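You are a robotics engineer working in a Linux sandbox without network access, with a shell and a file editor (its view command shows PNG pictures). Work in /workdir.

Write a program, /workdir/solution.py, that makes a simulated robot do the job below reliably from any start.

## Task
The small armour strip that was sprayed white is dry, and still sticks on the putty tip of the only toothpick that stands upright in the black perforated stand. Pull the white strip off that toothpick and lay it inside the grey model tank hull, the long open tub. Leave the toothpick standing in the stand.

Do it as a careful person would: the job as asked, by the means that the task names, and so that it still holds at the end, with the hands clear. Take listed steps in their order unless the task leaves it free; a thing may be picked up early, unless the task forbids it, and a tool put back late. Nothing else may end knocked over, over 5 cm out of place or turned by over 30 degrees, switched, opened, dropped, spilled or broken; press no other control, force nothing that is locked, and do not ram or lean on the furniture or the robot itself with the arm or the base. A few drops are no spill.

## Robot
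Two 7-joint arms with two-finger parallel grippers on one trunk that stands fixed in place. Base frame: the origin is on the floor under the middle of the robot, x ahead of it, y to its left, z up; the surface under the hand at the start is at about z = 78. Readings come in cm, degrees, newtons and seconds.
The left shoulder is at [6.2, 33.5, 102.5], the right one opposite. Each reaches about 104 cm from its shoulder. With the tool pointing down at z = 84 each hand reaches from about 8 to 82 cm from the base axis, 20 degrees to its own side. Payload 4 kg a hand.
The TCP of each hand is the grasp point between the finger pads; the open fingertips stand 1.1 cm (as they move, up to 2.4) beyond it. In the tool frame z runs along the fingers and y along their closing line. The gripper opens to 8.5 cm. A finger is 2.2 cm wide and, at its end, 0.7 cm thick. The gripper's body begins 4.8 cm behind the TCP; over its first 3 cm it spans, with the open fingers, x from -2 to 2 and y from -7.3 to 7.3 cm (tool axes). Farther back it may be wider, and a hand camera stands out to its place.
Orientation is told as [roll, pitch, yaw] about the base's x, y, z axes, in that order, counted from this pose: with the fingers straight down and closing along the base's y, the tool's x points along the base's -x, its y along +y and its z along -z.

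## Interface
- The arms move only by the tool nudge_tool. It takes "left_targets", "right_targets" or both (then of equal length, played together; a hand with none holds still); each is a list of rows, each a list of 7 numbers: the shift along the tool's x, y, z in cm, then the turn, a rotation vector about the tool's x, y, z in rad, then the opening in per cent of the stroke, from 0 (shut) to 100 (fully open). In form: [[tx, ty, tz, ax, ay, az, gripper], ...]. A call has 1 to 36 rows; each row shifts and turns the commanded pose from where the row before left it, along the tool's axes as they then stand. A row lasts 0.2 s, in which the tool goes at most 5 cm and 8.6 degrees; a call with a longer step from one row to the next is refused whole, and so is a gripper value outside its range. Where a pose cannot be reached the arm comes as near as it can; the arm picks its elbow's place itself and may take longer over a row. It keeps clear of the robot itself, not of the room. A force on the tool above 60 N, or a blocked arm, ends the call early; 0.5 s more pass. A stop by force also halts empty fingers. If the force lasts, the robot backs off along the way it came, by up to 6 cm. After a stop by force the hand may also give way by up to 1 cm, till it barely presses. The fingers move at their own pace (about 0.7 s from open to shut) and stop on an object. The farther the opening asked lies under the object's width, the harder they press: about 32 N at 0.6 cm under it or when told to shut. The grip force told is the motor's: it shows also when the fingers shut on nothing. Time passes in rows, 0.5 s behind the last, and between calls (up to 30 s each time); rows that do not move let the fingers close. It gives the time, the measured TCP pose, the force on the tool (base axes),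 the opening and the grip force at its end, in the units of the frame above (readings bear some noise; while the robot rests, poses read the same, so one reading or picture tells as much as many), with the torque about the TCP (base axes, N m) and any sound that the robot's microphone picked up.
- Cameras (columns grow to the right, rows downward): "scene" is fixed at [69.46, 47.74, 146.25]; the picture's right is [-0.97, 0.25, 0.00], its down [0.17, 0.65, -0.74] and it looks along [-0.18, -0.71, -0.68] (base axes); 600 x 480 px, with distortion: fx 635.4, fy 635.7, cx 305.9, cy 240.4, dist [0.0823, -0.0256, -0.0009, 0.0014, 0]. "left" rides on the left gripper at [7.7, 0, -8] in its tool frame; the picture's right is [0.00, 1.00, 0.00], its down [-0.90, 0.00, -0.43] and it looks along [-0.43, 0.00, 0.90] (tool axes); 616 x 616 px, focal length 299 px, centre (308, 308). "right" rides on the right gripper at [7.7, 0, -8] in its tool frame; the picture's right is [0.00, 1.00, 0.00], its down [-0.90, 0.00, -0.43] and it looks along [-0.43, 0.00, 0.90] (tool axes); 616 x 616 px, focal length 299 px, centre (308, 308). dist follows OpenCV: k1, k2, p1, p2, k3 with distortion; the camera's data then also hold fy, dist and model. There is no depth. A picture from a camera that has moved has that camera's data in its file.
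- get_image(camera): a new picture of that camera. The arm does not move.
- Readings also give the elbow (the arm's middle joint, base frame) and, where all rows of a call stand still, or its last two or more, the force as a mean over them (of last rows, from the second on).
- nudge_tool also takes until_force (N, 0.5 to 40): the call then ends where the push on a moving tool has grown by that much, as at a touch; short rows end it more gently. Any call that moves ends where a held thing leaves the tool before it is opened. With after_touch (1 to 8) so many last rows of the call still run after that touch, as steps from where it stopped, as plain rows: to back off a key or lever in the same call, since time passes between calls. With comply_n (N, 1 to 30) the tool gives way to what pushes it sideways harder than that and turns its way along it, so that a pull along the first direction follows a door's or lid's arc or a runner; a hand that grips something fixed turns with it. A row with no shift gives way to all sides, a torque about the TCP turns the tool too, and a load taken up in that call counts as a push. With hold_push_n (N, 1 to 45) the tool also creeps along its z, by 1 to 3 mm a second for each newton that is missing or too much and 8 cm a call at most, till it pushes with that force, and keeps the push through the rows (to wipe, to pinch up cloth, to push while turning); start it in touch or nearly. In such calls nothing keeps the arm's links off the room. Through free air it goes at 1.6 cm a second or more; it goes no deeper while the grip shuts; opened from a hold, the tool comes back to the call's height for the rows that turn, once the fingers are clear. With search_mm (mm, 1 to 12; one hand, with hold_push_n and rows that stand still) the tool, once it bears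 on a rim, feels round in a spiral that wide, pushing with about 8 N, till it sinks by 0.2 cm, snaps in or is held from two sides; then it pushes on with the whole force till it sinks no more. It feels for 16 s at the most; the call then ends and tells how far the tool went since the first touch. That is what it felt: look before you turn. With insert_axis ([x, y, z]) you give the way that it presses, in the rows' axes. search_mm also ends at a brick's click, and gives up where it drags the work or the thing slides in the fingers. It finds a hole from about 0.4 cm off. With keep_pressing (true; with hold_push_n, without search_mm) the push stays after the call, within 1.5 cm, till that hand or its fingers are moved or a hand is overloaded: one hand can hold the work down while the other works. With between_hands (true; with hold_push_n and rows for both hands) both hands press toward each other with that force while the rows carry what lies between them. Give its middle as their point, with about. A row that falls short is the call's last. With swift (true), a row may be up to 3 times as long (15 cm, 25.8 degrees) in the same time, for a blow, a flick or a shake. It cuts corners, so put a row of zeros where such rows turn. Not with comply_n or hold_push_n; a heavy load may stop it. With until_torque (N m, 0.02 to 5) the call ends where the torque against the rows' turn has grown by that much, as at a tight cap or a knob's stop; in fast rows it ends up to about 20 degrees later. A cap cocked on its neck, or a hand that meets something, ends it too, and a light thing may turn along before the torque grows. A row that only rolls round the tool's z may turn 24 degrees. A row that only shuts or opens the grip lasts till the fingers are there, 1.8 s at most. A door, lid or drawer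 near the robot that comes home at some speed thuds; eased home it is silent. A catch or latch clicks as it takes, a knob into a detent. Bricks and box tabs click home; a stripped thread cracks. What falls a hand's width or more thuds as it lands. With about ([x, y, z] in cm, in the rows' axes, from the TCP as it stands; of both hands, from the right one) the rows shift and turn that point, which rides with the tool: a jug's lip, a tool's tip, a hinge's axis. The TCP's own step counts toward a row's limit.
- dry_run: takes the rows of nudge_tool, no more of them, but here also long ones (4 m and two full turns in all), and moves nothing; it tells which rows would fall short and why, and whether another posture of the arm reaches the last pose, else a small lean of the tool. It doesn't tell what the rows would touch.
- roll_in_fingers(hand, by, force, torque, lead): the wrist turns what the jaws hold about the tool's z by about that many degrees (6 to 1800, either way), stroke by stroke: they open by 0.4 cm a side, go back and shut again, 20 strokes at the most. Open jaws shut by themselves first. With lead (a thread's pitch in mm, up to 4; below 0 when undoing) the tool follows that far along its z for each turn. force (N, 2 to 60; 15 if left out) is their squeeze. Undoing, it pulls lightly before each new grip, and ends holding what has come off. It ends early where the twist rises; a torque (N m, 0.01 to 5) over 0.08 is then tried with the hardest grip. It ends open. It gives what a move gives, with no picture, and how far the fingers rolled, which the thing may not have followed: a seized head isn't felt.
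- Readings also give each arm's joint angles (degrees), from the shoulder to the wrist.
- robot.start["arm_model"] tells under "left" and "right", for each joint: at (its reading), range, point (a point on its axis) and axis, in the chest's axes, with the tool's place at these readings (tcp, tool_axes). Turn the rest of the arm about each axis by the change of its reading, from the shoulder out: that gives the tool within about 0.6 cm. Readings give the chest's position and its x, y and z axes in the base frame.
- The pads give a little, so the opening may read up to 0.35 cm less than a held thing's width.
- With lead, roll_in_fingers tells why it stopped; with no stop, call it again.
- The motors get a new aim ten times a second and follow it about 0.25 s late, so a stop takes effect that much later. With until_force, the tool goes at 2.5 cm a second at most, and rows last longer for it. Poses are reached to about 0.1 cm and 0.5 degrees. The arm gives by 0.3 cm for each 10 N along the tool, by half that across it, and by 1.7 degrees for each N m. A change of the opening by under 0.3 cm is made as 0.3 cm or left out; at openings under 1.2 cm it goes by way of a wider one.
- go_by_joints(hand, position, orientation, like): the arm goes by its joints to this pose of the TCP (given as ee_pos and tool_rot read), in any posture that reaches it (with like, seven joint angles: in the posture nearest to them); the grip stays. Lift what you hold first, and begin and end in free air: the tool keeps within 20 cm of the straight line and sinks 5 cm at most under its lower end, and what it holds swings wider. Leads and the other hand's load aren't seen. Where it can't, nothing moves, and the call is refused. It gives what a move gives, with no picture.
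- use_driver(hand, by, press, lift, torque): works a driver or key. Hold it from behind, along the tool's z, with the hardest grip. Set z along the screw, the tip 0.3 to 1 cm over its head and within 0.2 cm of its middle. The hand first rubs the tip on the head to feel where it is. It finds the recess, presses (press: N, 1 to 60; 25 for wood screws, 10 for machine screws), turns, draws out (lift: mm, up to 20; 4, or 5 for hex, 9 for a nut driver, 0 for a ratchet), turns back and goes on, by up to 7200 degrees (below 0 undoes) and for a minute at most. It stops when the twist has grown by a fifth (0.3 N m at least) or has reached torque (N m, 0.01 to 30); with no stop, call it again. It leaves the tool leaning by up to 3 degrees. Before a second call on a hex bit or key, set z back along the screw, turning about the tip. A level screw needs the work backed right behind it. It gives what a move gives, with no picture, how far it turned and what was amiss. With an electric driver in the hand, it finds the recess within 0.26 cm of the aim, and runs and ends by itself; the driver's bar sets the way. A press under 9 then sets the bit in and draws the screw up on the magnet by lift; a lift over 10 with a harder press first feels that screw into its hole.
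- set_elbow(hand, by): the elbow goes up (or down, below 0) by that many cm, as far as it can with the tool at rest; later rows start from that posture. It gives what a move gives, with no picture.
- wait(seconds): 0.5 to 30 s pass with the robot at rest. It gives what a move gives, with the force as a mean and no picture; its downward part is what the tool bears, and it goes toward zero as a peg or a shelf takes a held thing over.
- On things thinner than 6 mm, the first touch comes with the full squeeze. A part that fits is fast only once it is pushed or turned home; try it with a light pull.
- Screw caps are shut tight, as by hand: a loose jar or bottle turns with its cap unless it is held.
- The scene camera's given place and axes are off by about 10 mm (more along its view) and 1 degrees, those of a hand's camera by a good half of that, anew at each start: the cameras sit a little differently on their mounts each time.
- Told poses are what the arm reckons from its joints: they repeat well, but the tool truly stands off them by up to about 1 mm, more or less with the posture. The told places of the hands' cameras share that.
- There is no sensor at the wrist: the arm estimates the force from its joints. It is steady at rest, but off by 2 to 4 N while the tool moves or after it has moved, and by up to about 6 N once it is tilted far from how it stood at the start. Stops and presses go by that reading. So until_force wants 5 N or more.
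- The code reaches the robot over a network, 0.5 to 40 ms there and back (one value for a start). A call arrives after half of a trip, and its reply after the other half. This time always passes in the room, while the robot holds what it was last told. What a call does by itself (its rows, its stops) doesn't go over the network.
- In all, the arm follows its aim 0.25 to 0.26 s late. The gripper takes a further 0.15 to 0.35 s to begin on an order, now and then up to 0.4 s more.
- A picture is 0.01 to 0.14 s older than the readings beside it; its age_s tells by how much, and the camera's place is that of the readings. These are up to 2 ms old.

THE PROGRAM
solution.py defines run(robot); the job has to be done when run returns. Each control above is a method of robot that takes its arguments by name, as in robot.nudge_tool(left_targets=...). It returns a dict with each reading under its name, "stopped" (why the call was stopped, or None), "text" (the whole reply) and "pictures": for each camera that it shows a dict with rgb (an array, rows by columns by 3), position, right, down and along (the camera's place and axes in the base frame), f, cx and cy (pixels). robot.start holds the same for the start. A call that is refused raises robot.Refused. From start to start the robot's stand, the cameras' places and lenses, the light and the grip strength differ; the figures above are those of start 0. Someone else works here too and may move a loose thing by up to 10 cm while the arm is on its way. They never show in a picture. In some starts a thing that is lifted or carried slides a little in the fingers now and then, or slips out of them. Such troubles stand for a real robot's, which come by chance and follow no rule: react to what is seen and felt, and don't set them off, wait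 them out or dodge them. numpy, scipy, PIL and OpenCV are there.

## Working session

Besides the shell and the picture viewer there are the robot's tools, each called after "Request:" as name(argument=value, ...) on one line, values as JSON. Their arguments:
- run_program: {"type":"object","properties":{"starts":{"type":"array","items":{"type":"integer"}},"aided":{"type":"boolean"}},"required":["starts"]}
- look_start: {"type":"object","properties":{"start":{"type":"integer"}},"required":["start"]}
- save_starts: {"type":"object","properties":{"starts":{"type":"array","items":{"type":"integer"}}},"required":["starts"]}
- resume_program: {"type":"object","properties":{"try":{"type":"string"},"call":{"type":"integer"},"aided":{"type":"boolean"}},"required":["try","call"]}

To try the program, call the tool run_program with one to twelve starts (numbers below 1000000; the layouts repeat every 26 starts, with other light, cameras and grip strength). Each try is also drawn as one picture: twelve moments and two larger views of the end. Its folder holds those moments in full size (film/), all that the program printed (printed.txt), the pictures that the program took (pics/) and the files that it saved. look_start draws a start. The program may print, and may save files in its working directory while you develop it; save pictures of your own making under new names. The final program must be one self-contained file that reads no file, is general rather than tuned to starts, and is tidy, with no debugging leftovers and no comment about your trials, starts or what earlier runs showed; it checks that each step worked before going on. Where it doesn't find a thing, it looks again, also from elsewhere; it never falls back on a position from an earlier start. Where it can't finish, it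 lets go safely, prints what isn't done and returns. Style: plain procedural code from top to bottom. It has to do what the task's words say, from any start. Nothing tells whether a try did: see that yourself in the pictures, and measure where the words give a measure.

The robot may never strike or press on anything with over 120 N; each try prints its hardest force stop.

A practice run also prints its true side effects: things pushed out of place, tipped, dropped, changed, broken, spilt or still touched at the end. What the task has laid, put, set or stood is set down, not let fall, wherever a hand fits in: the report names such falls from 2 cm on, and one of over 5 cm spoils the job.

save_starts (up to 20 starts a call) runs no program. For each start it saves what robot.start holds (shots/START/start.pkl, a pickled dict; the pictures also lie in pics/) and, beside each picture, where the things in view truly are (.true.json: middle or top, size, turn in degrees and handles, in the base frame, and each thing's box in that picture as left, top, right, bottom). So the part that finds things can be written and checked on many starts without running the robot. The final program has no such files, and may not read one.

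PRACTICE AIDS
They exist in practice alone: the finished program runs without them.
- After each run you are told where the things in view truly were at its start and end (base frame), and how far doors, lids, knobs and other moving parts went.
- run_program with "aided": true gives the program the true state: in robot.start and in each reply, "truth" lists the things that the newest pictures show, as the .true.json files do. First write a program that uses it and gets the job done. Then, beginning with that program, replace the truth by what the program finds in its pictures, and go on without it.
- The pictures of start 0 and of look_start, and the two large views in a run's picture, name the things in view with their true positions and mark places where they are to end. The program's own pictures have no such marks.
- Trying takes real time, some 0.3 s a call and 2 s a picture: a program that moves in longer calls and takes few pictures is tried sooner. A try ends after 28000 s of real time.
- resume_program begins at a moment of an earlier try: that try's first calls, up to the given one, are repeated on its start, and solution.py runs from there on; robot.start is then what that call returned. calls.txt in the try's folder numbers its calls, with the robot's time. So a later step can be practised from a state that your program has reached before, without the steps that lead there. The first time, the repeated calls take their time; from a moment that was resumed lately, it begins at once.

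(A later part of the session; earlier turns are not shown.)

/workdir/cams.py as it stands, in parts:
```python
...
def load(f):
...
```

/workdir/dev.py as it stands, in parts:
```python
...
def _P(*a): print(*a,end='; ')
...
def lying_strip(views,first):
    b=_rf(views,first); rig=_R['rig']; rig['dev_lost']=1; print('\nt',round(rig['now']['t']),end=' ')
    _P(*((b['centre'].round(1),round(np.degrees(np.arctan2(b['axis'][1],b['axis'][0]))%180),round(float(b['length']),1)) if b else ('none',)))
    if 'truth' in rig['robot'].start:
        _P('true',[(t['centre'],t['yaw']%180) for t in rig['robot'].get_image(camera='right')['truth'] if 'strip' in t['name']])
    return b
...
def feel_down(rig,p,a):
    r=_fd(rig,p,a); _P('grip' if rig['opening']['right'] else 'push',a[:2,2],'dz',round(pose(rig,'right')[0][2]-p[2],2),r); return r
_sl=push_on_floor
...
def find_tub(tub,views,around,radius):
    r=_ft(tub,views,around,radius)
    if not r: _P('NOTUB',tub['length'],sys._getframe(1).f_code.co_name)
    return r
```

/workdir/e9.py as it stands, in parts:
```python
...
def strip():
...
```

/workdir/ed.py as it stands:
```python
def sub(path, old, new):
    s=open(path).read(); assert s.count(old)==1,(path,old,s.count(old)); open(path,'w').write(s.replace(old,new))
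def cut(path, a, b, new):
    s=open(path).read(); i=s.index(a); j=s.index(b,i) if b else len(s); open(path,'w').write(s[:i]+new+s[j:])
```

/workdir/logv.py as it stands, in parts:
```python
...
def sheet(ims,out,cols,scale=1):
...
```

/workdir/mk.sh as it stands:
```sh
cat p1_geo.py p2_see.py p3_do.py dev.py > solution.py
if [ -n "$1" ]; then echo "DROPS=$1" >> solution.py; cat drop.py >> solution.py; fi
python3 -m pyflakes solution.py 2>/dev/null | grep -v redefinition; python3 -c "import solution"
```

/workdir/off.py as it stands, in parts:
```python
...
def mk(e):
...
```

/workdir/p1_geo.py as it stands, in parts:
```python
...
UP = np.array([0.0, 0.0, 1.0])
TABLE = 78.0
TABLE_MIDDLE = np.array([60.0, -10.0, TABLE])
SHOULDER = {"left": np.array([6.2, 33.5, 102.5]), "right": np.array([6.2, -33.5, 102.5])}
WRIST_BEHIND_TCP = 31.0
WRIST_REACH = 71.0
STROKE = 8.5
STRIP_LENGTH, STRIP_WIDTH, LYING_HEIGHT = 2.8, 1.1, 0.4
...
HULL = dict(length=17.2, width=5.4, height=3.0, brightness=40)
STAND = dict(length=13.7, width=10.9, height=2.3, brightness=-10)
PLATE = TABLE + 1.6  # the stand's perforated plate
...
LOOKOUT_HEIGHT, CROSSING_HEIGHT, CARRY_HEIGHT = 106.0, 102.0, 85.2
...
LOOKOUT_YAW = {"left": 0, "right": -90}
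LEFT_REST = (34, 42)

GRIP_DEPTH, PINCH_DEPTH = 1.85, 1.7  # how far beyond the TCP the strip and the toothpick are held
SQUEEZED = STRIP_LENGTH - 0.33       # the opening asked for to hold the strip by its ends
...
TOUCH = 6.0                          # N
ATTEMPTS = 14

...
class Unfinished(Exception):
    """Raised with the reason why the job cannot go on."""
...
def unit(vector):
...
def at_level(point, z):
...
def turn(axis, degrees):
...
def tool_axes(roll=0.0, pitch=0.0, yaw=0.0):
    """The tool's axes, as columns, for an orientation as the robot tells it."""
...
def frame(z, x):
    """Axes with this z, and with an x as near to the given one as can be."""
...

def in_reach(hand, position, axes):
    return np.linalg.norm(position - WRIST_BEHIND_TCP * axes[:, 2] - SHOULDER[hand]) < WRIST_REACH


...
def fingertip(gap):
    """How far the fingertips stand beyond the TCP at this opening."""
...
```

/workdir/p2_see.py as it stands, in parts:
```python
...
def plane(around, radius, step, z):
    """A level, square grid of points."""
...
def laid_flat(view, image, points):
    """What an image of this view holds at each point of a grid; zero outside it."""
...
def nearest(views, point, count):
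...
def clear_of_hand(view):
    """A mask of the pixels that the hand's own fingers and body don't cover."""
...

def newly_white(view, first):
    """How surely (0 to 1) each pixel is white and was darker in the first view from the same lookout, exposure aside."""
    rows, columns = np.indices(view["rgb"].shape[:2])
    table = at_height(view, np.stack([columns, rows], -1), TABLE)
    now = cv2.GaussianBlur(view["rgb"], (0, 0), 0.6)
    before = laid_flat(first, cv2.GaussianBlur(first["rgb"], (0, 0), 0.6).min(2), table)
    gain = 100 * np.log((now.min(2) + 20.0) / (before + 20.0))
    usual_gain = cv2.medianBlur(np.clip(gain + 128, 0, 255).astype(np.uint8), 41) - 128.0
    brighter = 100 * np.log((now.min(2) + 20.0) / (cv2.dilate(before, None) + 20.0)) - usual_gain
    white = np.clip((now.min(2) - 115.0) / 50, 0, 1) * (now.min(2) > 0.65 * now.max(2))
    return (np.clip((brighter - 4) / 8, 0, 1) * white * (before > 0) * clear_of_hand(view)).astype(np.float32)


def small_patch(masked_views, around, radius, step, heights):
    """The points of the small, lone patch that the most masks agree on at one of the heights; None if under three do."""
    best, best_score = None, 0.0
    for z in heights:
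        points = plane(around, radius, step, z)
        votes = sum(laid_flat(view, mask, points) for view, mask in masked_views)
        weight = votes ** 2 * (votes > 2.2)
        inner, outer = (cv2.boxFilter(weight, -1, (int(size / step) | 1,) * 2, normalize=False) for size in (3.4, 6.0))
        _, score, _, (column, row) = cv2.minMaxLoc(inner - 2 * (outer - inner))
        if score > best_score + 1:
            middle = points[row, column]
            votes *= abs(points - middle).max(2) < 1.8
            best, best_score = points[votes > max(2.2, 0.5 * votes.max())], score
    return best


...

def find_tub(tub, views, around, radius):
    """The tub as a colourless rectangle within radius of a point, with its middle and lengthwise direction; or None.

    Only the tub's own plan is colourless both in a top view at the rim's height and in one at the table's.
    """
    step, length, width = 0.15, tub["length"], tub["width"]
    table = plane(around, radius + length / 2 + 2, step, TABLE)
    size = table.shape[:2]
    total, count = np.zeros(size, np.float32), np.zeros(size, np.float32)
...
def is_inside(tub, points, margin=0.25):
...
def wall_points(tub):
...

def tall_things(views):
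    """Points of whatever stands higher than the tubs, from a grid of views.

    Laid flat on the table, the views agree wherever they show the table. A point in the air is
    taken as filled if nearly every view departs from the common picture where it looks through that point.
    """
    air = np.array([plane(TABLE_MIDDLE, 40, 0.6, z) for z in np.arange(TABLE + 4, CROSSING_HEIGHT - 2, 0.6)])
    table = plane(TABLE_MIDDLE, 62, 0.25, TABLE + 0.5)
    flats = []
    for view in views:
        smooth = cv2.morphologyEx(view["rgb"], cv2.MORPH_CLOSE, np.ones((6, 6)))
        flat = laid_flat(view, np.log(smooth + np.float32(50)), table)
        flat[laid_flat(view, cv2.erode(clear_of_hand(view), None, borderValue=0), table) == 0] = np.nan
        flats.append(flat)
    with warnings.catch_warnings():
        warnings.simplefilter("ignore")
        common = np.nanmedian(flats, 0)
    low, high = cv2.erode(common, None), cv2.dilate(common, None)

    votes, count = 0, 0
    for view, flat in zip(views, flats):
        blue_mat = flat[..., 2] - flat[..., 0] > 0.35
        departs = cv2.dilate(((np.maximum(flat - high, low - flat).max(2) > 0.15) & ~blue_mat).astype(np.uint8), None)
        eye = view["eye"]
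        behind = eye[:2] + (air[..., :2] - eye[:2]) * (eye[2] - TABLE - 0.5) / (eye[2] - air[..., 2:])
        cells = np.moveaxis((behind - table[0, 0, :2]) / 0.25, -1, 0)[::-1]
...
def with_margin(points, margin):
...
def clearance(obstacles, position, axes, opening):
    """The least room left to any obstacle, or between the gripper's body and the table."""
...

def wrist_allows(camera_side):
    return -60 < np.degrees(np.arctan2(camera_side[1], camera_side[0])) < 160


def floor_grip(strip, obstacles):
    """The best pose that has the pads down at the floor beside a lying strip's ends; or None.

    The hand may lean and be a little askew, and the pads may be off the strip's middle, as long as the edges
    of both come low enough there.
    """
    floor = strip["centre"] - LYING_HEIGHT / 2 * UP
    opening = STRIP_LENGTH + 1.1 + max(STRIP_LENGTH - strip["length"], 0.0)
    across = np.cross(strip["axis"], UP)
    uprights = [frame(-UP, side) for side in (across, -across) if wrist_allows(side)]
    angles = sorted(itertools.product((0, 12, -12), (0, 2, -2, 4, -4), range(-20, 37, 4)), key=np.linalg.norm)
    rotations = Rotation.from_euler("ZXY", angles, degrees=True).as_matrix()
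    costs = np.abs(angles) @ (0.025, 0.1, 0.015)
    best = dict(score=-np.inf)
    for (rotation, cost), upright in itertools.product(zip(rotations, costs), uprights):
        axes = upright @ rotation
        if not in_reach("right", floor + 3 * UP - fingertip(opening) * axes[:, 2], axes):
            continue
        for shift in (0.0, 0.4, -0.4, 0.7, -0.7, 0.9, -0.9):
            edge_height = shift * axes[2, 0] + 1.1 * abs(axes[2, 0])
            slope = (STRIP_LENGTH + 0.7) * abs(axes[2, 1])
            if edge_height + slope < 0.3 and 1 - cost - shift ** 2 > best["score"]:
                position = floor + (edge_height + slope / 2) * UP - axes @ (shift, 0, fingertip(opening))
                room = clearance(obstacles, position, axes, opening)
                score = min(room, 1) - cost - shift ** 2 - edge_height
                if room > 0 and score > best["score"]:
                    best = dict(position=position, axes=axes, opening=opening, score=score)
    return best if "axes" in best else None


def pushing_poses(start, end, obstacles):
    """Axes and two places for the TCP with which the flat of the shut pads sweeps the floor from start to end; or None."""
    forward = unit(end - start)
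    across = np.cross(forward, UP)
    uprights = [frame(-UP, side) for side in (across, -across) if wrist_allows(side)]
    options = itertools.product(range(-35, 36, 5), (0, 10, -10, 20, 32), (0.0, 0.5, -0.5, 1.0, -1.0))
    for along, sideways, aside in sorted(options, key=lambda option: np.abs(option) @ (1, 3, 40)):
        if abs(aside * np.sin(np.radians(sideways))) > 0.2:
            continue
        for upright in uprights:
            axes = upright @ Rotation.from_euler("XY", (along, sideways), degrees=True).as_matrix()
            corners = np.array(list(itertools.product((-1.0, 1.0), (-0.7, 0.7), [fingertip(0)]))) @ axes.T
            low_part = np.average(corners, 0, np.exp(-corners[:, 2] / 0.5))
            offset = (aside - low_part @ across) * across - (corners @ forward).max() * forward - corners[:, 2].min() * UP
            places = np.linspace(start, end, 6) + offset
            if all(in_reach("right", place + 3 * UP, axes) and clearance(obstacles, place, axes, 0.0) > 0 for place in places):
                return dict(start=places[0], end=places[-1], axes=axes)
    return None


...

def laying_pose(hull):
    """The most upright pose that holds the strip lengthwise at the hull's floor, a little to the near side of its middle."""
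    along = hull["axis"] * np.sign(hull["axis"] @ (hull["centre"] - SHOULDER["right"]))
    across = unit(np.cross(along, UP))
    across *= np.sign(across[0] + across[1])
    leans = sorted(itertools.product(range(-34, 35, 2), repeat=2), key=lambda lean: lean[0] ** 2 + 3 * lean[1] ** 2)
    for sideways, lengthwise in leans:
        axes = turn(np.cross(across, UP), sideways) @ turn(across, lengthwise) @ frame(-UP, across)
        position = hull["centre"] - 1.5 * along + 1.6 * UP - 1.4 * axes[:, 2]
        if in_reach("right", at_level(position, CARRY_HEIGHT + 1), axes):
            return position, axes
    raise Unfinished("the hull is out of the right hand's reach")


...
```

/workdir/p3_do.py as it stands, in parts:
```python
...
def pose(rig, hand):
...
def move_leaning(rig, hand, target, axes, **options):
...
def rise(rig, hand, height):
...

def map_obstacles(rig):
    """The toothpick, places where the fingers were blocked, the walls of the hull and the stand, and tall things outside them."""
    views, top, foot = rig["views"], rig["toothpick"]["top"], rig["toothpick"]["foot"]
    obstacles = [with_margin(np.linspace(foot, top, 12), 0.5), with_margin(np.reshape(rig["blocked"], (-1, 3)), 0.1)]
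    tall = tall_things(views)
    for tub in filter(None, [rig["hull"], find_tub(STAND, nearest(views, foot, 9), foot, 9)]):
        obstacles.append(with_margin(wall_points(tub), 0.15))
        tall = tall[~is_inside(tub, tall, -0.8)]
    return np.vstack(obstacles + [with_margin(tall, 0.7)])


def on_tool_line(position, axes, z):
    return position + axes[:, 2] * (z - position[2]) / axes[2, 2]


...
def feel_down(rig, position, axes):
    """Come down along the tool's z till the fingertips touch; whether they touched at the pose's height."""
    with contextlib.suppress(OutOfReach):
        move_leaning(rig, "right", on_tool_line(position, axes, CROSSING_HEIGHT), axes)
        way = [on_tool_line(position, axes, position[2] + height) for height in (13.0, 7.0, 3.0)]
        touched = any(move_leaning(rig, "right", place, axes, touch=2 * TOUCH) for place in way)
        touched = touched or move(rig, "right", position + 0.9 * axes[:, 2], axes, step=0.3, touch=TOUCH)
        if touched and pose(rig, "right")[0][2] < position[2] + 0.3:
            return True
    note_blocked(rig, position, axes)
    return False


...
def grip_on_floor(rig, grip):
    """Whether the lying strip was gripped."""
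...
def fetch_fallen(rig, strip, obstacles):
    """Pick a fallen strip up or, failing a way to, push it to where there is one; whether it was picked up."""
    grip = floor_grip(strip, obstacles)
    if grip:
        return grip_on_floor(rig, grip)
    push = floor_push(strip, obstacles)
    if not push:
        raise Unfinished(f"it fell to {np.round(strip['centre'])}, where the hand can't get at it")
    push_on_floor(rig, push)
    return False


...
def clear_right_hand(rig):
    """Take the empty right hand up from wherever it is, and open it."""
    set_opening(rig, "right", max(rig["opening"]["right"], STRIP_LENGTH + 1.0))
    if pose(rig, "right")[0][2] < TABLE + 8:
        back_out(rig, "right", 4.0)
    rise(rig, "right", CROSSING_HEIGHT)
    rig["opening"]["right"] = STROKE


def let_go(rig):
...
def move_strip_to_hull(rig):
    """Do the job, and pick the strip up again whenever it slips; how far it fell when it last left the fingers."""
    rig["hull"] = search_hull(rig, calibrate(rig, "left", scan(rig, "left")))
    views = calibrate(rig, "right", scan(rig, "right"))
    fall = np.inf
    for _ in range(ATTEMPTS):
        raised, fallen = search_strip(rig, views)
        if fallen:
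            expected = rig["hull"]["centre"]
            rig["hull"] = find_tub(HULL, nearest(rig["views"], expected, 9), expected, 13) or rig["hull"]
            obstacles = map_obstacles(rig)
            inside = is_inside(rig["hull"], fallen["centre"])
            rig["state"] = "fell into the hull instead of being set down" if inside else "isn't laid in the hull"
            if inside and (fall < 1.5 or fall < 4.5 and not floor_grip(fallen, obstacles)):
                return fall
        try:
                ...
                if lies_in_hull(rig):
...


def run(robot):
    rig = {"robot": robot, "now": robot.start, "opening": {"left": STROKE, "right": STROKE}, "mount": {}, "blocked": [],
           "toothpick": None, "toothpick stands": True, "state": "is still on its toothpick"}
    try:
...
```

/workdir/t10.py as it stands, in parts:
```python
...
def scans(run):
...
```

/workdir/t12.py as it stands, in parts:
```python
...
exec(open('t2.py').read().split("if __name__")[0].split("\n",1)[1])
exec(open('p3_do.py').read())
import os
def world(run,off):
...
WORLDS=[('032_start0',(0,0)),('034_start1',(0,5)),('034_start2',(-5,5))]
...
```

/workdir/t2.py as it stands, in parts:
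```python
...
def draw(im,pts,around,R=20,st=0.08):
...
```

View /workdir/m1.png

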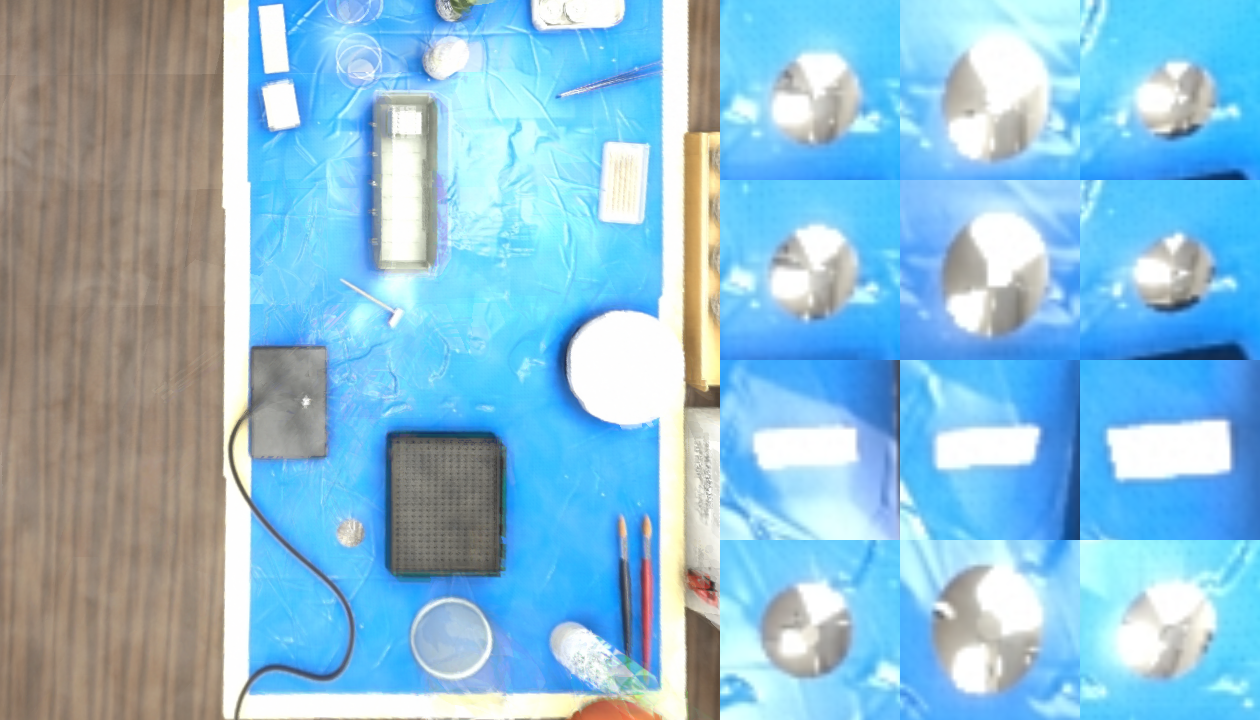

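```bash
cd /workdir && python3 - <<'EOF'
import pickle
s=pickle.load(open('shots/0/start.pkl','rb'))
m=s['arm_model']['right']
for j in (m['joints'] if 'joints' in m else m): print({k:j[k] for k in('at','range')} if isinstance(j,dict) else j)
EOF
cat kin.py | head -50
cat > t15.py <<'EOF'
exec(open('t10.py').read().split("if __name__")[0])
ims=[]
for run in('036_start9','036_start2','034_start1'):
    S=scans(run)[0]
    table=plane(np.array([66,-5.]),30,0.12,TABLE+0.3); fl=[]
    for v in S:
        f=laid_flat(v,np.log(v['rgb']+np.float32(50)),table); f[laid_flat(v,cv2.erode(clear_of_hand(v),None,borderValue=0),table)==0]=np.nan; fl.append(f)
    fl=np.array(fl); C=np.nanmedian(fl,0); B=fl[...,2]-fl[...,0]
    share=(B>0.3).sum(0)/np.maximum(np.isfinite(B).sum(0),1)
    im=np.clip(np.nan_to_num(np.exp(C)-50),0,255).astype(np.uint8)
    im[share<0.55]=(255,160,0); im[share<0.35]=(255,0,0)
    ims.append(im[::-1,100:])
sheet(ims,'m1.png',3,1.1)
EOF
python3 t15.py 2>&1 | grep -v -i warn
```

```text
at
range
point
axis
slides
tcp
tool_axes
import pickle,numpy as np
from scipy.spatial.transform import Rotation as Rot
st=pickle.load(open('shots/0/start.pkl','rb')); AM=st['arm_model']; CH=np.array(st['chest position'])
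def fk(h,q):
    m=AM[h]; R=np.eye(3); t=np.zeros(3); pts=[]
    for i in range(7):
        p=np.array(m['point'][i]); pts.append(R@p+t+CH)
        Q=Rot.from_rotvec(np.array(m['axis'][i])*np.radians(q[i]-m['at'][i])).as_matrix()
        t=t+R@(p-Q@p); R=R@Q
    return R@np.array(m['tcp'])+t+CH, R@np.array(m['tool_axes']).T, np.array(pts)
if __name__=='__main__':
    np.set_printoptions(precision=2,suppress=True)
    for h in AM:
        P=np.array(AM[h]['point']); print(np.linalg.norm(np.diff(P,axis=0),axis=1),np.linalg.norm(P[5]-AM[h]['tcp']),P[1]+CH)
    p,R,pts=fk('left',[13.6, 57.0, -13.3, 21.3, -16.0, 91.1, 82.8]);print(p,pts)
```

View /workdir/m1.png

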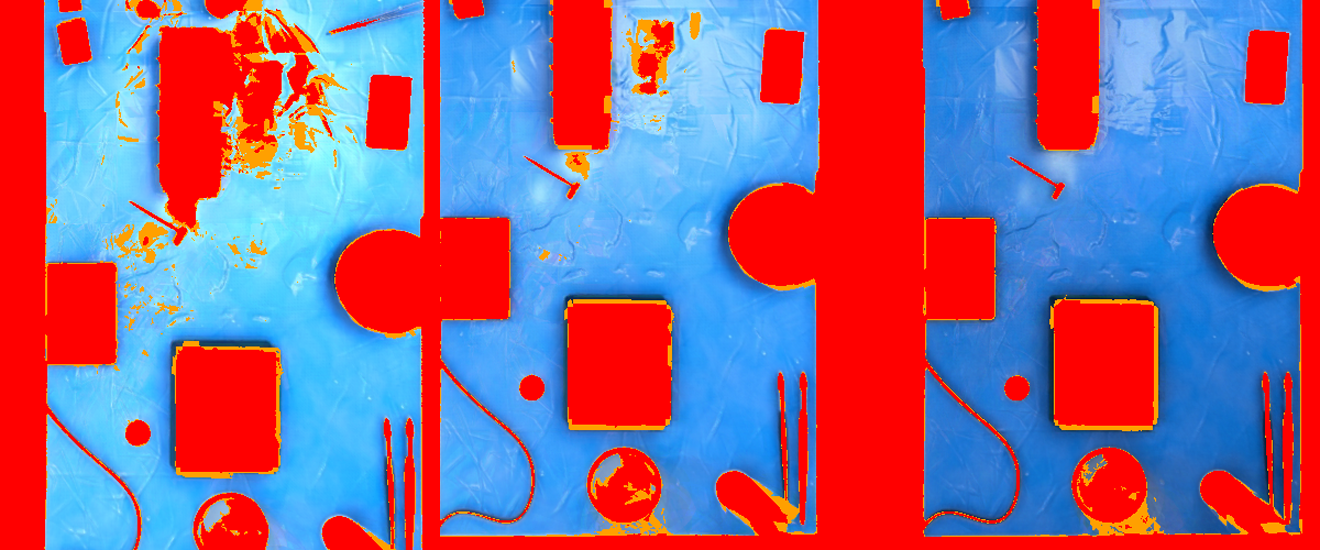

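```bash
cd /workdir && python3 - <<'EOF'
import pickle
s=pickle.load(open('shots/0/start.pkl','rb'))
m=s['arm_model']['right']; print(m['at'],m['range'])
EOF
sed -i 's/(B>0.3)/(B>0.14)/; s/share<0.55/share<0.5/; s/share<0.35/share<0.3/' t15.py; python3 t15.py 2>&1 | grep -v -i warn
```

```text
[-28.74, 30.13, -66.07, 82.28, 27.42, 85.16, 143.47] [[-175.0, 175.0], [-126.0, 126.0], [-175.0, 175.0], [2.0, 145.0], [-175.0, 175.0], [-117.0, 117.0], [-175.0, 175.0]]
```

View /workdir/m1.png

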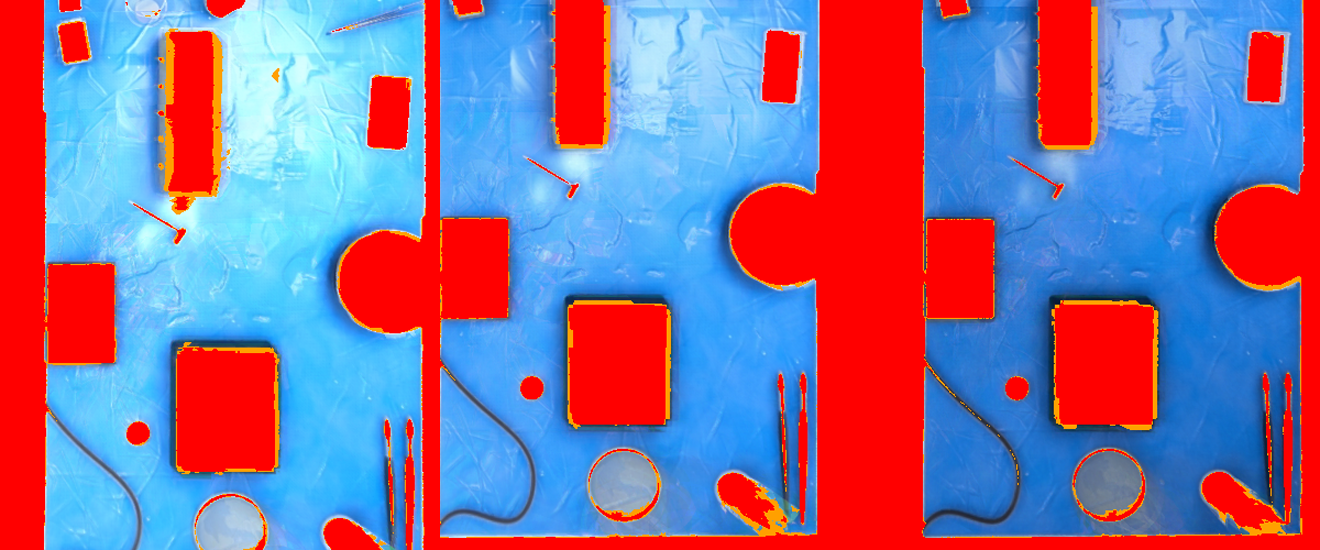

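```bash
cd /workdir && python3 - <<'EOF'
from ed import *
sub('p1_geo.py','from scipy.spatial.transform import Rotation\n','from scipy.spatial import cKDTree\nfrom scipy.spatial.transform import Rotation\n')
sub('p1_geo.py','ATTEMPTS = 14','ATTEMPTS = 24')
sub('p1_geo.py','''def in_reach(hand, position, axes):
    return np.linalg.norm(position - WRIST_BEHIND_TCP * axes[:, 2] - SHOULDER[hand]) < WRIST_REACH
''','''def overreach(hand, position, axes):
    return max(np.linalg.norm(position - WRIST_BEHIND_TCP * axes[:, 2] - SHOULDER[hand]) - WRIST_REACH, 0.0)


def in_reach(hand, position, axes):
    return overreach(hand, position, axes) == 0
''')
cut('p2_see.py','def small_patch','def find_tub','''def small_patch(masked_views, around, radius, step, heights, ruled_out=()):
    """The points of the small, lone patch that the most masks agree on at one of the heights; None if under three do."""
    best, best_score = None, 0.0
    for z in heights:
        points = plane(around, radius, step, z)
        votes = sum(laid_flat(view, mask, points) for view, mask in masked_views)
        for spot in ruled_out:
            votes *= np.linalg.norm(points - spot, axis=2) > 2.0
        weight = votes ** 2 * (votes > 2.2)
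        inner, outer = (cv2.boxFilter(weight, -1, (int(size / step) | 1,) * 2, normalize=False) for size in (3.4, 6.0))
        _, score, _, (column, row) = cv2.minMaxLoc(inner - 2 * (outer - inner))
        if score > best_score + 1:
            middle = points[row, column]
            votes *= abs(points - middle).max(2) < 1.8
            best, best_score = points[votes > max(2.2, 0.5 * votes.max())], score
    return best


def lying_strip(views, bare_views):
    """The fallen strip as a narrow, newly white patch, which the sheet's wrinkles may break into specks; or None."""
    masked = [(view, newly_white(view, bare)) for view, bare in zip(views, bare_views)]
    ruled_out = []
    for _ in range(3):
        rough = small_patch(masked, TABLE_MIDDLE, 50, 0.15, (TABLE + 0.3, TABLE + 0.8, PLATE - 0.2), ruled_out)
        if rough is None:
            break
        masked.sort(key=lambda pair: np.linalg.norm(pair[0]["eye"] - rough.mean(0)))
        patch = small_patch(masked[:9], rough.mean(0), 3.5, 0.05, np.arange(TABLE + 0.2, PLATE + 1, 0.1), ruled_out)
        if patch is not None:
            corners = cv2.boxPoints(cv2.minAreaRect(patch[:, :2].astype(np.float32)))
            sides = sorted([corners[0] - corners[1], corners[2] - corners[1]], key=np.linalg.norm)
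            width, length = np.linalg.norm(sides, axis=1)
            if 0.6 < length < STRIP_LENGTH + 0.8 and width < STRIP_WIDTH + 0.55:
                return dict(centre=at_level(corners.mean(0), patch[0, 2]), axis=at_level(sides[1] / length, 0.0), length=length)
        ruled_out.append(rough.mean(0))
    return None


''')
sub('p2_see.py','def newly_white(view, first):','def newly_white(view, bare):')
sub('p2_see.py','was darker in the first view from the same lookout','was darker in an earlier view from the same lookout')
sub('p2_see.py','laid_flat(first, cv2.GaussianBlur(first["rgb"]','laid_flat(bare, cv2.GaussianBlur(bare["rgb"]')
cut('p2_see.py','def tall_things','    low, high = cv2.erode','''def top_views(views, table):
    """The logarithms of each view's colours on a grid, NaN where it doesn't show it, and their median."""
    flats = []
    for view in views:
        flat = laid_flat(view, np.log(view["rgb"] + np.float32(50)), table)
        flat[laid_flat(view, cv2.erode(clear_of_hand(view), None, borderValue=0), table) == 0] = np.nan
        flats.append(flat)
    with warnings.catch_warnings():
        warnings.simplefilter("ignore")
        return flats, np.nanmedian(flats, 0)


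def low_things(bare_views, around):
    """Points on the outlines of what lies near a place and looks like neither the blue sheet nor the ground at that place."""
    table = plane(around, 16, 0.2, TABLE + 0.3)
    common = top_views(bare_views, table)[1]
    sheet = common[..., 2] - common[..., 0] > np.interp(common[..., 2], np.log([200, 280]), [0.35, 0.14])
    here = np.linalg.norm(table[..., :2] - around[:2], axis=2) < 0.6
    unlike = abs(common - np.median(common[here], 0)).max(2) > (0.0 if sheet[here].all() else 0.25)
    things = (unlike & ~sheet).astype(np.uint8)
    outlines = table[things > cv2.erode(things, None)]
    return np.vstack([outlines, outlines[::2] + 0.7 * UP])


def tall_things(views):
    """Points of whatever stands higher than the tubs, from a grid of views.

    Laid flat on the table, the views agree wherever they show the table. A point in the air is
    taken as filled if nearly every view departs from the common picture where it looks through that point.
    """
    air = np.array([plane(TABLE_MIDDLE, 40, 0.6, z) for z in np.arange(TABLE + 4, CROSSING_HEIGHT - 2, 0.6)])
    table = plane(TABLE_MIDDLE, 62, 0.25, TABLE + 0.5)
    flats, common = top_views([dict(view, rgb=cv2.morphologyEx(view["rgb"], cv2.MORPH_CLOSE, np.ones((6, 6)))) for view in views], table)
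''')
cut('p2_see.py','def wrist_allows','def floor_grip','''def upright_axes(closing):
    """The axes of the upright hand that close along this direction, as far as the wrist's range allows."""
    sides = np.cross(closing, UP), np.cross(UP, closing)
    return [frame(-UP, side) for side in sides if -100 < np.degrees(np.arctan2(side[1], side[0])) < 160]


''')
sub('p2_see.py','''    across = np.cross(strip["axis"], UP)
    uprights = [frame(-UP, side) for side in (across, -across) if wrist_allows(side)]
    angles''','''    angles''')
sub('p2_see.py','itertools.product(zip(rotations, costs), uprights):','itertools.product(zip(rotations, costs), upright_axes(strip["axis"])):')
cut('p2_see.py','def pushing_poses','def laying_pose','''def ease_of_grip(floor, axis, obstacles):
    """A measure of the room and the reach that the hand would have for a strip lying like this; about 1 at best."""
    opening, eases = STRIP_LENGTH + 1.1, []
    for upright, lean in itertools.product(upright_axes(axis), (0, 8, -8)):
        axes = turn(axis, lean) @ upright
        position = floor - fingertip(opening) * axes[:, 2]
        room = min(clearance(obstacles, position, axes, opening), 0.8)
        eases.append(room - (room < 0) - 0.2 * overreach("right", position + 5 * UP, axes) - 0.02 * abs(lean))
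    return max(eases) + 0.05 * np.linalg.norm(obstacles[:, :2] - floor[:2], axis=1).min(initial=5.0)


def simulate_pushes(strip, fronts, forward):
    """The strip's places and headings while the shut pads slide against it without friction, for many pushes at once.

    Points and directions on the floor are complex numbers here; fronts holds the middles of the pads' front edges, step by step.
    """
    corners = np.array([[1 + 1j], [1 - 1j], [-1 - 1j], [-1 + 1j]])
    spread = (STRIP_LENGTH ** 2 + STRIP_WIDTH ** 2) / 12
    place, heading, states = complex(*strip["centre"][:2]), complex(*strip["axis"][:2]), []
    for front in fronts:
        boxes = [(front - 0.7 * forward, forward, 0.7, 1.1), (place, heading, STRIP_LENGTH / 2, STRIP_WIDTH / 2)]
        for sign in (1, -1):
            (middle, direction, half_x, half_y), (other_middle, other_direction, other_x, other_y) = boxes[::sign]
            points = other_middle + other_direction * (corners.real * other_x + 1j * corners.imag * other_y)
            local = (points - middle) / direction
            depth_x, depth_y = half_x - abs(local.real), half_y - abs(local.imag)
            normal = sign * direction * np.where(depth_x < depth_y, np.sign(local.real), 1j * np.sign(local.imag))
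            lever = (np.conj(points - place) * normal).imag
            shove = np.maximum(np.minimum(depth_x, depth_y), 0) / (1 + lever ** 2 / spread)
            place, heading = place + (shove * normal).sum(0), heading * np.exp(1j * (shove * lever).sum(0) / spread)
        states.append((place, heading))
    return np.moveaxis(states, 1, 0)


def pushing_poses(start, end, obstacles):
    """Axes and two places for the TCP with which the shut pads' front edge sweeps the floor from start to end; or None."""
    forward = unit(end - start)
    leans = sorted(itertools.product(range(-10, 36, 5), (0, 8, -8, 16, -16)), key=lambda lean: np.abs(lean) @ (1, 3))
    for (ahead, sideways), upright in itertools.product(leans, upright_axes(forward)):
        axes = turn(np.cross(UP, forward), ahead) @ turn(forward, sideways) @ upright
        corners = np.array(list(itertools.product((-1.0, 1.0), (-0.7, 0.7), [fingertip(0)]))) @ axes.T
        offset = corners[np.argsort(corners @ forward)[2:]].mean(0)
        places = np.linspace(start, end, int(np.linalg.norm(end - start)) + 2) - at_level(offset, corners[:, 2].min())
        if all(in_reach("right", place + 3 * UP, axes) and clearance(obstacles, place, axes, 0.0) > 0 for place in places):
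            return dict(start=places[0], end=places[-1], axes=axes, spot=start)
    return None


def floor_push(strip, obstacles, tried):
    """The straight push that best brings a lying strip towards an easy grip, from a spot not tried before; or None."""
    floor = strip["centre"] - LYING_HEIGHT / 2 * UP
    angles, offsets = (grid.ravel() for grid in np.meshgrid(np.radians(range(0, 360, 15)), np.arange(-2.0, 2.1, 0.5)))
    forward = complex(*strip["axis"][:2]) * np.exp(1j * angles)
    fronts = complex(*floor[:2]) + forward * (np.arange(-2.5, 13, 0.05)[:, None] + 1j * offsets)
    places, headings = simulate_pushes(strip, fronts, forward)
    spines = places[..., None] + headings[..., None] * np.linspace(-1, 1, 5)
    low = cKDTree(obstacles[obstacles[:, 2] < floor[2] + 1.5, :2])
    rooms = np.minimum(low.query(np.stack([spines.real, spines.imag], -1))[0].min(2), 0.9)

    def point(number, z):
        return np.array([number.real, number.imag, z])

    options, present_ease = [], ease_of_grip(floor, strip["axis"], obstacles)
    for k, contact in enumerate((places != places[0]).argmax(0)):
        start = point(fronts[contact - 10, k], floor[2])
        if not contact or any(np.linalg.norm(start - spot) < 0.4 for spot in tried):
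            continue
        for distance in (1.0, 2.0, 3.5, 5.5, 8.0, 11.0):
            step = contact + int(distance / 0.05)
            if rooms[:step, k].min() < rooms[0, k] - 0.1:
                break
            gain = ease_of_grip(point(places[step, k], floor[2]), point(headings[step, k], 0.0), obstacles) - present_ease
            options.append((gain - 0.02 * distance - 0.05 * abs(offsets[k]), start, point(fronts[step, k], floor[2])))
            if places[step, k] == places[-1, k]:
                break
    options.sort(key=lambda option: -option[0])
    return next(filter(None, (pushing_poses(start, end, obstacles) for gain, start, end in options if gain > -0.3)), None)


''')
cut('p3_do.py','def map_obstacles','def on_tool_line','''def map_obstacles(rig, fallen=None):
    """The toothpick, the walls of the hull and the stand, and the tall things outside those two.

    Near a fallen strip, there are also the low things and the places where the fingers were blocked.
    """
    views, top, foot = rig["views"], rig["toothpick"]["top"], rig["toothpick"]["foot"]
    things = with_margin(tall_things(views), 0.7)
    if fallen:
        things = np.vstack([things, with_margin(low_things(rig["bare views"], fallen["centre"]), 0.15)])
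    known = [with_margin(np.linspace(foot, top, 12), 0.5), with_margin(np.reshape(rig["blocked"], (-1, 3)), 0.1)]
    for tub in filter(None, [rig["hull"], find_tub(STAND, nearest(views, foot, 9), foot, 9)]):
        known.append(with_margin(wall_points(tub), 0.15))
        things = things[~is_inside(tub, things[:, :3], -1.0)]
    return np.vstack([things, *known])


''')
sub('p3_do.py','''    grip = floor_grip(strip, obstacles)
    if grip:
        return grip_on_floor(rig, grip)
    push = floor_push(strip, obstacles)
    if not push:
        raise Unfinished(f"it fell to {np.round(strip['centre'])}, where the hand can't get at it")
''','''    obstacles = obstacles[np.linalg.norm(obstacles[:, :2] - strip["centre"][:2], axis=1) < 25]
    grip = floor_grip(strip, obstacles)
    if grip:
        return grip_on_floor(rig, grip)
    push = floor_push(strip, obstacles, rig["pushed from"])
    if not push:
        raise Unfinished(f"it fell to {np.round(strip['centre'])}, where the hand can't get at it")
    rig["pushed from"].append(push["spot"])
''')
sub('p3_do.py','            obstacles = map_obstacles(rig)\n','            obstacles = map_obstacles(rig, fallen)\n')
sub('p3_do.py','''"blocked": [],
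           "toothpick": None,''','''"blocked": [],
           "pushed from": [], "toothpick": None,''')
sub('p3_do.py','''        move_leaning(rig, "right", on_tool_line(position, axes, CROSSING_HEIGHT), axes)
''','''        entry = on_tool_line(position, axes, CROSSING_HEIGHT)
        move_leaning(rig, "right", entry, MIDDLE_OF_WRIST)
        move_leaning(rig, "right", entry, axes)
''')
sub('p3_do.py','''    rise(rig, "right", CROSSING_HEIGHT)
    rig["opening"]["right"] = STROKE
''','''    rise(rig, "right", CROSSING_HEIGHT)
    rig["opening"]["right"] = STROKE
    move_leaning(rig, "right", pose(rig, "right")[0], MIDDLE_OF_WRIST)
''')
s=open('p3_do.py').read().replace('MIDDLE_OF_WRIST','tool_axes(yaw=MIDDLE_YAW)'); open('p3_do.py','w').write(s)
sub('p1_geo.py','LEFT_REST = (34, 42)\n','LEFT_REST = (34, 42)\nMIDDLE_YAW = -150  # from which the right wrist can roll the short way to any yaw that is used\n')
EOF
cat > t16.py <<'EOF'
exec(open('t12.py').read().split("if __name__=='__main__':\n  ims")[0])
print(tool_axes(yaw=MIDDLE_YAW)[:,0])
def ang(z): return round(np.degrees(np.angle(z))%180)
def sim1(c,th,front0,by):
    f=complex(*by)/abs(complex(*by)); fr=front0+f*np.arange(0,abs(complex(*by)),0.05)[:,None]
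    p,h=simulate_pushes(dict(centre=np.array([*c,78]),axis=turn(UP,th)[:,0]),fr,np.array([f])); return np.round(p[-1,0],1),ang(h[-1,0])
for c,th,by,seen in(((64.4,-11),0,(-5.1,-8.8),'64.2 -16.1 3'),((64.2,-16.1),3,(-3.6,-4),'64.3 -18 8'),((64.3,-18),8,(-4.4,-5.9),'63.8 -21.1 1'),((60.1,-12.5),24,(-3.7,-9.6),'60.2 -15.5 39'),((60.1,-15.6),39,(-3.8,-9.7),'60.4 -16.5 63')):
    f=complex(*by)/abs(complex(*by)); print(seen,[sim1(c,th,complex(*c)+f*(-1.9+1j*a),by) for a in(-1,-.5,0)])
S=scans('036_start9'); o=np.zeros(3)
rig=dict(hull=dict(HULL,centre=np.array([68,12.4,78])+o,axis=np.array([0,1.,0])),blocked=[],toothpick=dict(top=np.array([74.2,-21.8,84.2])+o,foot=np.array([74.8,-22,79.6])+o))
rig['bare views']=S[0]
for k in (1,2,4,9,10):
    t=time.time(); b=lying_strip(S[k],S[0]); print(k,b,round(time.time()-t,1))
    if not b or k>2: continue
    rig['views']=S[k]; O=map_obstacles(rig,b); O=O[np.linalg.norm(O[:,:2]-b['centre'][:2],axis=1)<25]
    t=time.time(); g=floor_grip(b,O); print(len(O),g and (g['axes'][:,0],g['axes'][:,2],g['score']),round(time.time()-t,1))
    t=time.time(); p=floor_push(b,O,[]); print(p and (p['spot'],p['end']-p['start'],p['axes'][:,2],sim1(b['centre'][:2],ang(complex(*b['axis'][:2])),complex(*p['spot'][:2]),(p['end']-p['start'])[:2])),round(time.time()-t,1))
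EOF
python3 t16.py | sed 's/np.complex128//g'
```

```text
[0.87 0.5  0.  ]
64.2 -16.1 3 [((64.4-13.3j), 37), ((60.1-18.7j), 150), ((59.9-18.3j), 163)]
64.3 -18 8 [((64.1-17.9j), 26), ((61.7-19.3j), 138), ((61.5-18.8j), 151)]
63.8 -21.1 1 [((64.4-19.8j), 31), ((61-23j), 144), ((60.7-22.5j), 156)]
60.2 -15.5 39 [((60.7-14.2j), 47), ((56.3-20.3j), 172), ((56.8-20.5j), 172)]
60.4 -16.5 63 [((60.8-16.9j), 49), ((56.2-23.6j), 171), ((56.7-23.7j), 171)]
1 {'centre': array([ 64.45, -11.  ,  78.2 ]), 'axis': array([-1.,  0.,  0.]), 'length': np.float32(2.75)} 2.7
2485 (array([ 0.2 , -0.96, -0.21]), array([-0.04,  0.2 , -0.98]), np.float64(-0.4377850279021892)) 0.5
(array([ 62.56, -11.5 ,  78.  ]), array([5.8 , 1.55, 0.  ]), array([ 0.09,  0.31, -0.95]), ((69.7-9.6j), 15)) 1.8
2 {'centre': array([ 64.21, -16.06,  78.2 ]), 'axis': array([1.  , 0.05, 0.  ]), 'length': np.float32(2.8670876)} 2.6
2559 None 0.6
(array([ 64.43, -14.54,  78.  ]), array([-1.82, -3.56,  0.  ]), array([ 0.,  0., -1.]), ((63-18.8j), 153)) 4.6
4 {'centre': array([ 63.84, -21.09,  78.2 ]), 'axis': array([1.  , 0.02, 0.  ]), 'length': np.float32(2.8576956)} 2.5
9 {'centre': array([ 61.52, -23.38,  78.2 ]), 'axis': array([-0.55,  0.84,  0.  ]), 'length': np.float32(2.7173622)} 2.6
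10 {'centre': array([ 60.59, -15.7 ,  78.3 ]), 'axis': array([-0.97,  0.24,  0.  ]), 'length': np.float32(2.934679)} 3.6
```

```bash
cd /workdir && cat > t17.py <<'EOF'
import os; os.environ['OMP_NUM_THREADS']='1'; os.environ['OPENBLAS_NUM_THREADS']='1'
exec(open('t12.py').read().split("if __name__=='__main__':\n  ims")[0])
cv2.setNumThreads(0)
from multiprocessing import Pool
run,off=WORLDS[int(sys.argv[1])]
O0,rig,bg,o=world(run,off); S=scans(run)[0]
stand=find_tub(STAND,nearest(S,rig['toothpick']['foot'],9),rig['toothpick']['foot'],9); hull=rig['hull']
LOW=np.vstack([low_things(S,np.array([x,y,78.])+o) for x,y in((62,-28),(63.5,-8),(76,-8),(76,12),(61,10),(80,-24))]); LOW=LOW[np.unique(np.round(LOW/0.3),axis=0,return_index=True)[1]]
for tub in(stand,hull): LOW=LOW[~is_inside(tub,LOW,-1.0)]
O=np.vstack([O0,with_margin(LOW,0.15)])
def job(k):
    r=np.random.default_rng(k)
    while True:
        c=np.array([r.uniform(61.5,82),r.uniform(-28,20),78.2])+o; ax=turn(UP,r.uniform(0,180))[:,0]
        if is_inside(stand,c): c[2]=79.5
        if is_inside(hull,c): continue
        if np.linalg.norm(O[O[:,2]<82.5,None,:2]-(c+np.outer([-1,0,1],ax))[:,:2],axis=2).min()>0.6: break
    s=dict(centre=c,axis=ax,length=2.8); way=[s]; tried=[]; t=time.time()
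    for n in range(6):
        ob=O[np.linalg.norm(O[:,:2]-s['centre'][:2],axis=1)<25]
        g=floor_grip(s,ob)
        if g: return way,round(np.degrees(np.arccos(-g['axes'][2,2]))),time.time()-t
        p=floor_push(s,ob,tried)
        if not p: break
        tried.append(p['spot']); d=complex(*(p['end']-p['start'])[:2]); f=d/abs(d)
        P,H=simulate_pushes(s,complex(*p['spot'][:2])+f*np.arange(0,abs(d),0.05)[:,None]+0.15*r.normal()*1j*f,np.array([f]))
        h=H[-1,0]*np.exp(0.15j*r.normal()); s=dict(s,centre=np.array([P[-1,0].real,P[-1,0].imag,c[2]]),axis=np.array([h.real,h.imag,0])); way.append(s)
    return way,None,time.time()-t
with Pool(2) as P: R=P.map(job,range(int(sys.argv[2])),1)
print('pushes',np.bincount([len(w)-1 for w,l,t in R if l is not None]),'stuck',sum(l is None for w,l,t in R),'leans/5',np.bincount([l//5 for w,l,t in R if l is not None]),'t',np.percentile([t for w,l,t in R],[50,90,100]))
around=np.array([68,-4.])+o[:2]; im=np.full((1000,1000,3),60,np.uint8)
im=draw(im,O[:,:3],around,35,0.07)[::-1].copy()
q=lambda p:tuple(((p[:2]-around+35)/0.07).astype(int).tolist())
for w,l,t in R:
    s=w[0]; cv2.line(im,q(s['centre']-s['axis']*1.2),q(s['centre']+s['axis']*1.2),(255,0,255) if l is None else (80,160,255) if len(w)>1 else (0,255,0) if l<11 else (0,130,0),3)
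    for a,b in zip(w,w[1:]): cv2.line(im,q(a['centre']),q(b['centre']),(200,200,200),1)
sheet([im[::-1,200:800]],'m1.png',1,1)
EOF
rm -f /tmp/03*.pkl; timeout 560 python3 t17.py 0 120
```

```text
map 2.7
pushes [71 25  6] stuck 18 leans/5 [26 13 12  8 18 10  7  8] t [ 0.11 11.99 91.34]
```

View /workdir/m1.png

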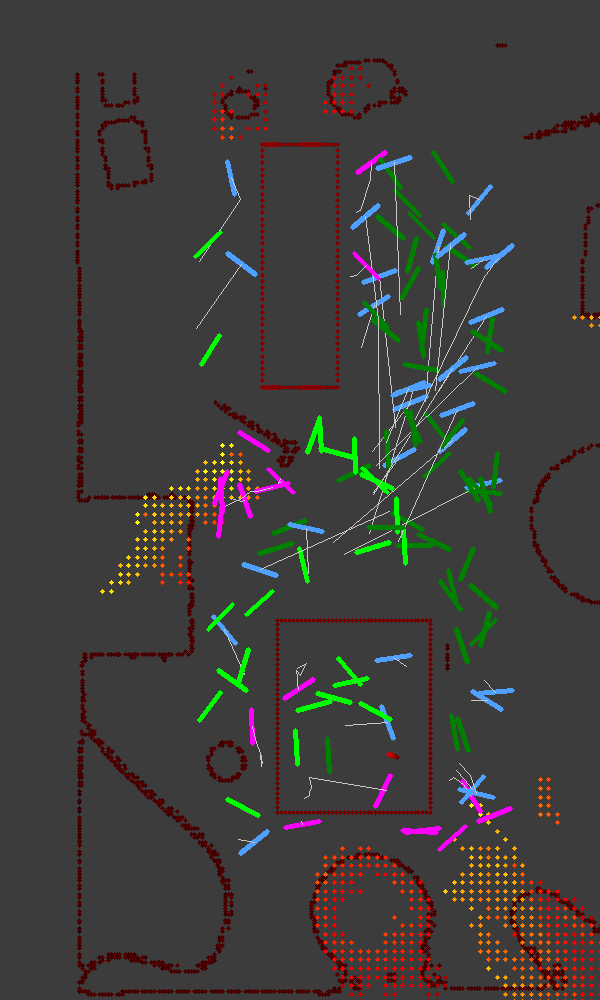

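```bash
cd /workdir && python3 - <<'EOF'
from ed import *
sub('dev.py',"for t in rig['robot'].get_image(camera='right')['truth'] if 'strip' in t['name']])","for t in rig['robot'].get_image(camera='scene')['truth'] if 'strip' in t['name']])")
sub('dev.py',"_P('grip' if rig['opening']['right'] else 'push',a[:2,2],","_P('grip' if rig['opening']['right'] else 'push','lean',np.degrees(np.arcsin(a[2,:2])).round(),")
sub('dev.py',"    if not r: _P('NOTUB',tub['length'],sys._getframe(1).f_code.co_name)","    if not r and len(views)<9: _P('NOTUB',sys._getframe(1).f_code.co_name)")
EOF
bash mk.sh "[(76,-6,83,20),(75,2,83,30),(78,8,83,35),(74,12,83,10),(79,-10,83,0),(73,-3,83,-30),(75,-5,83,100)]"
```

```text
(no output)
```

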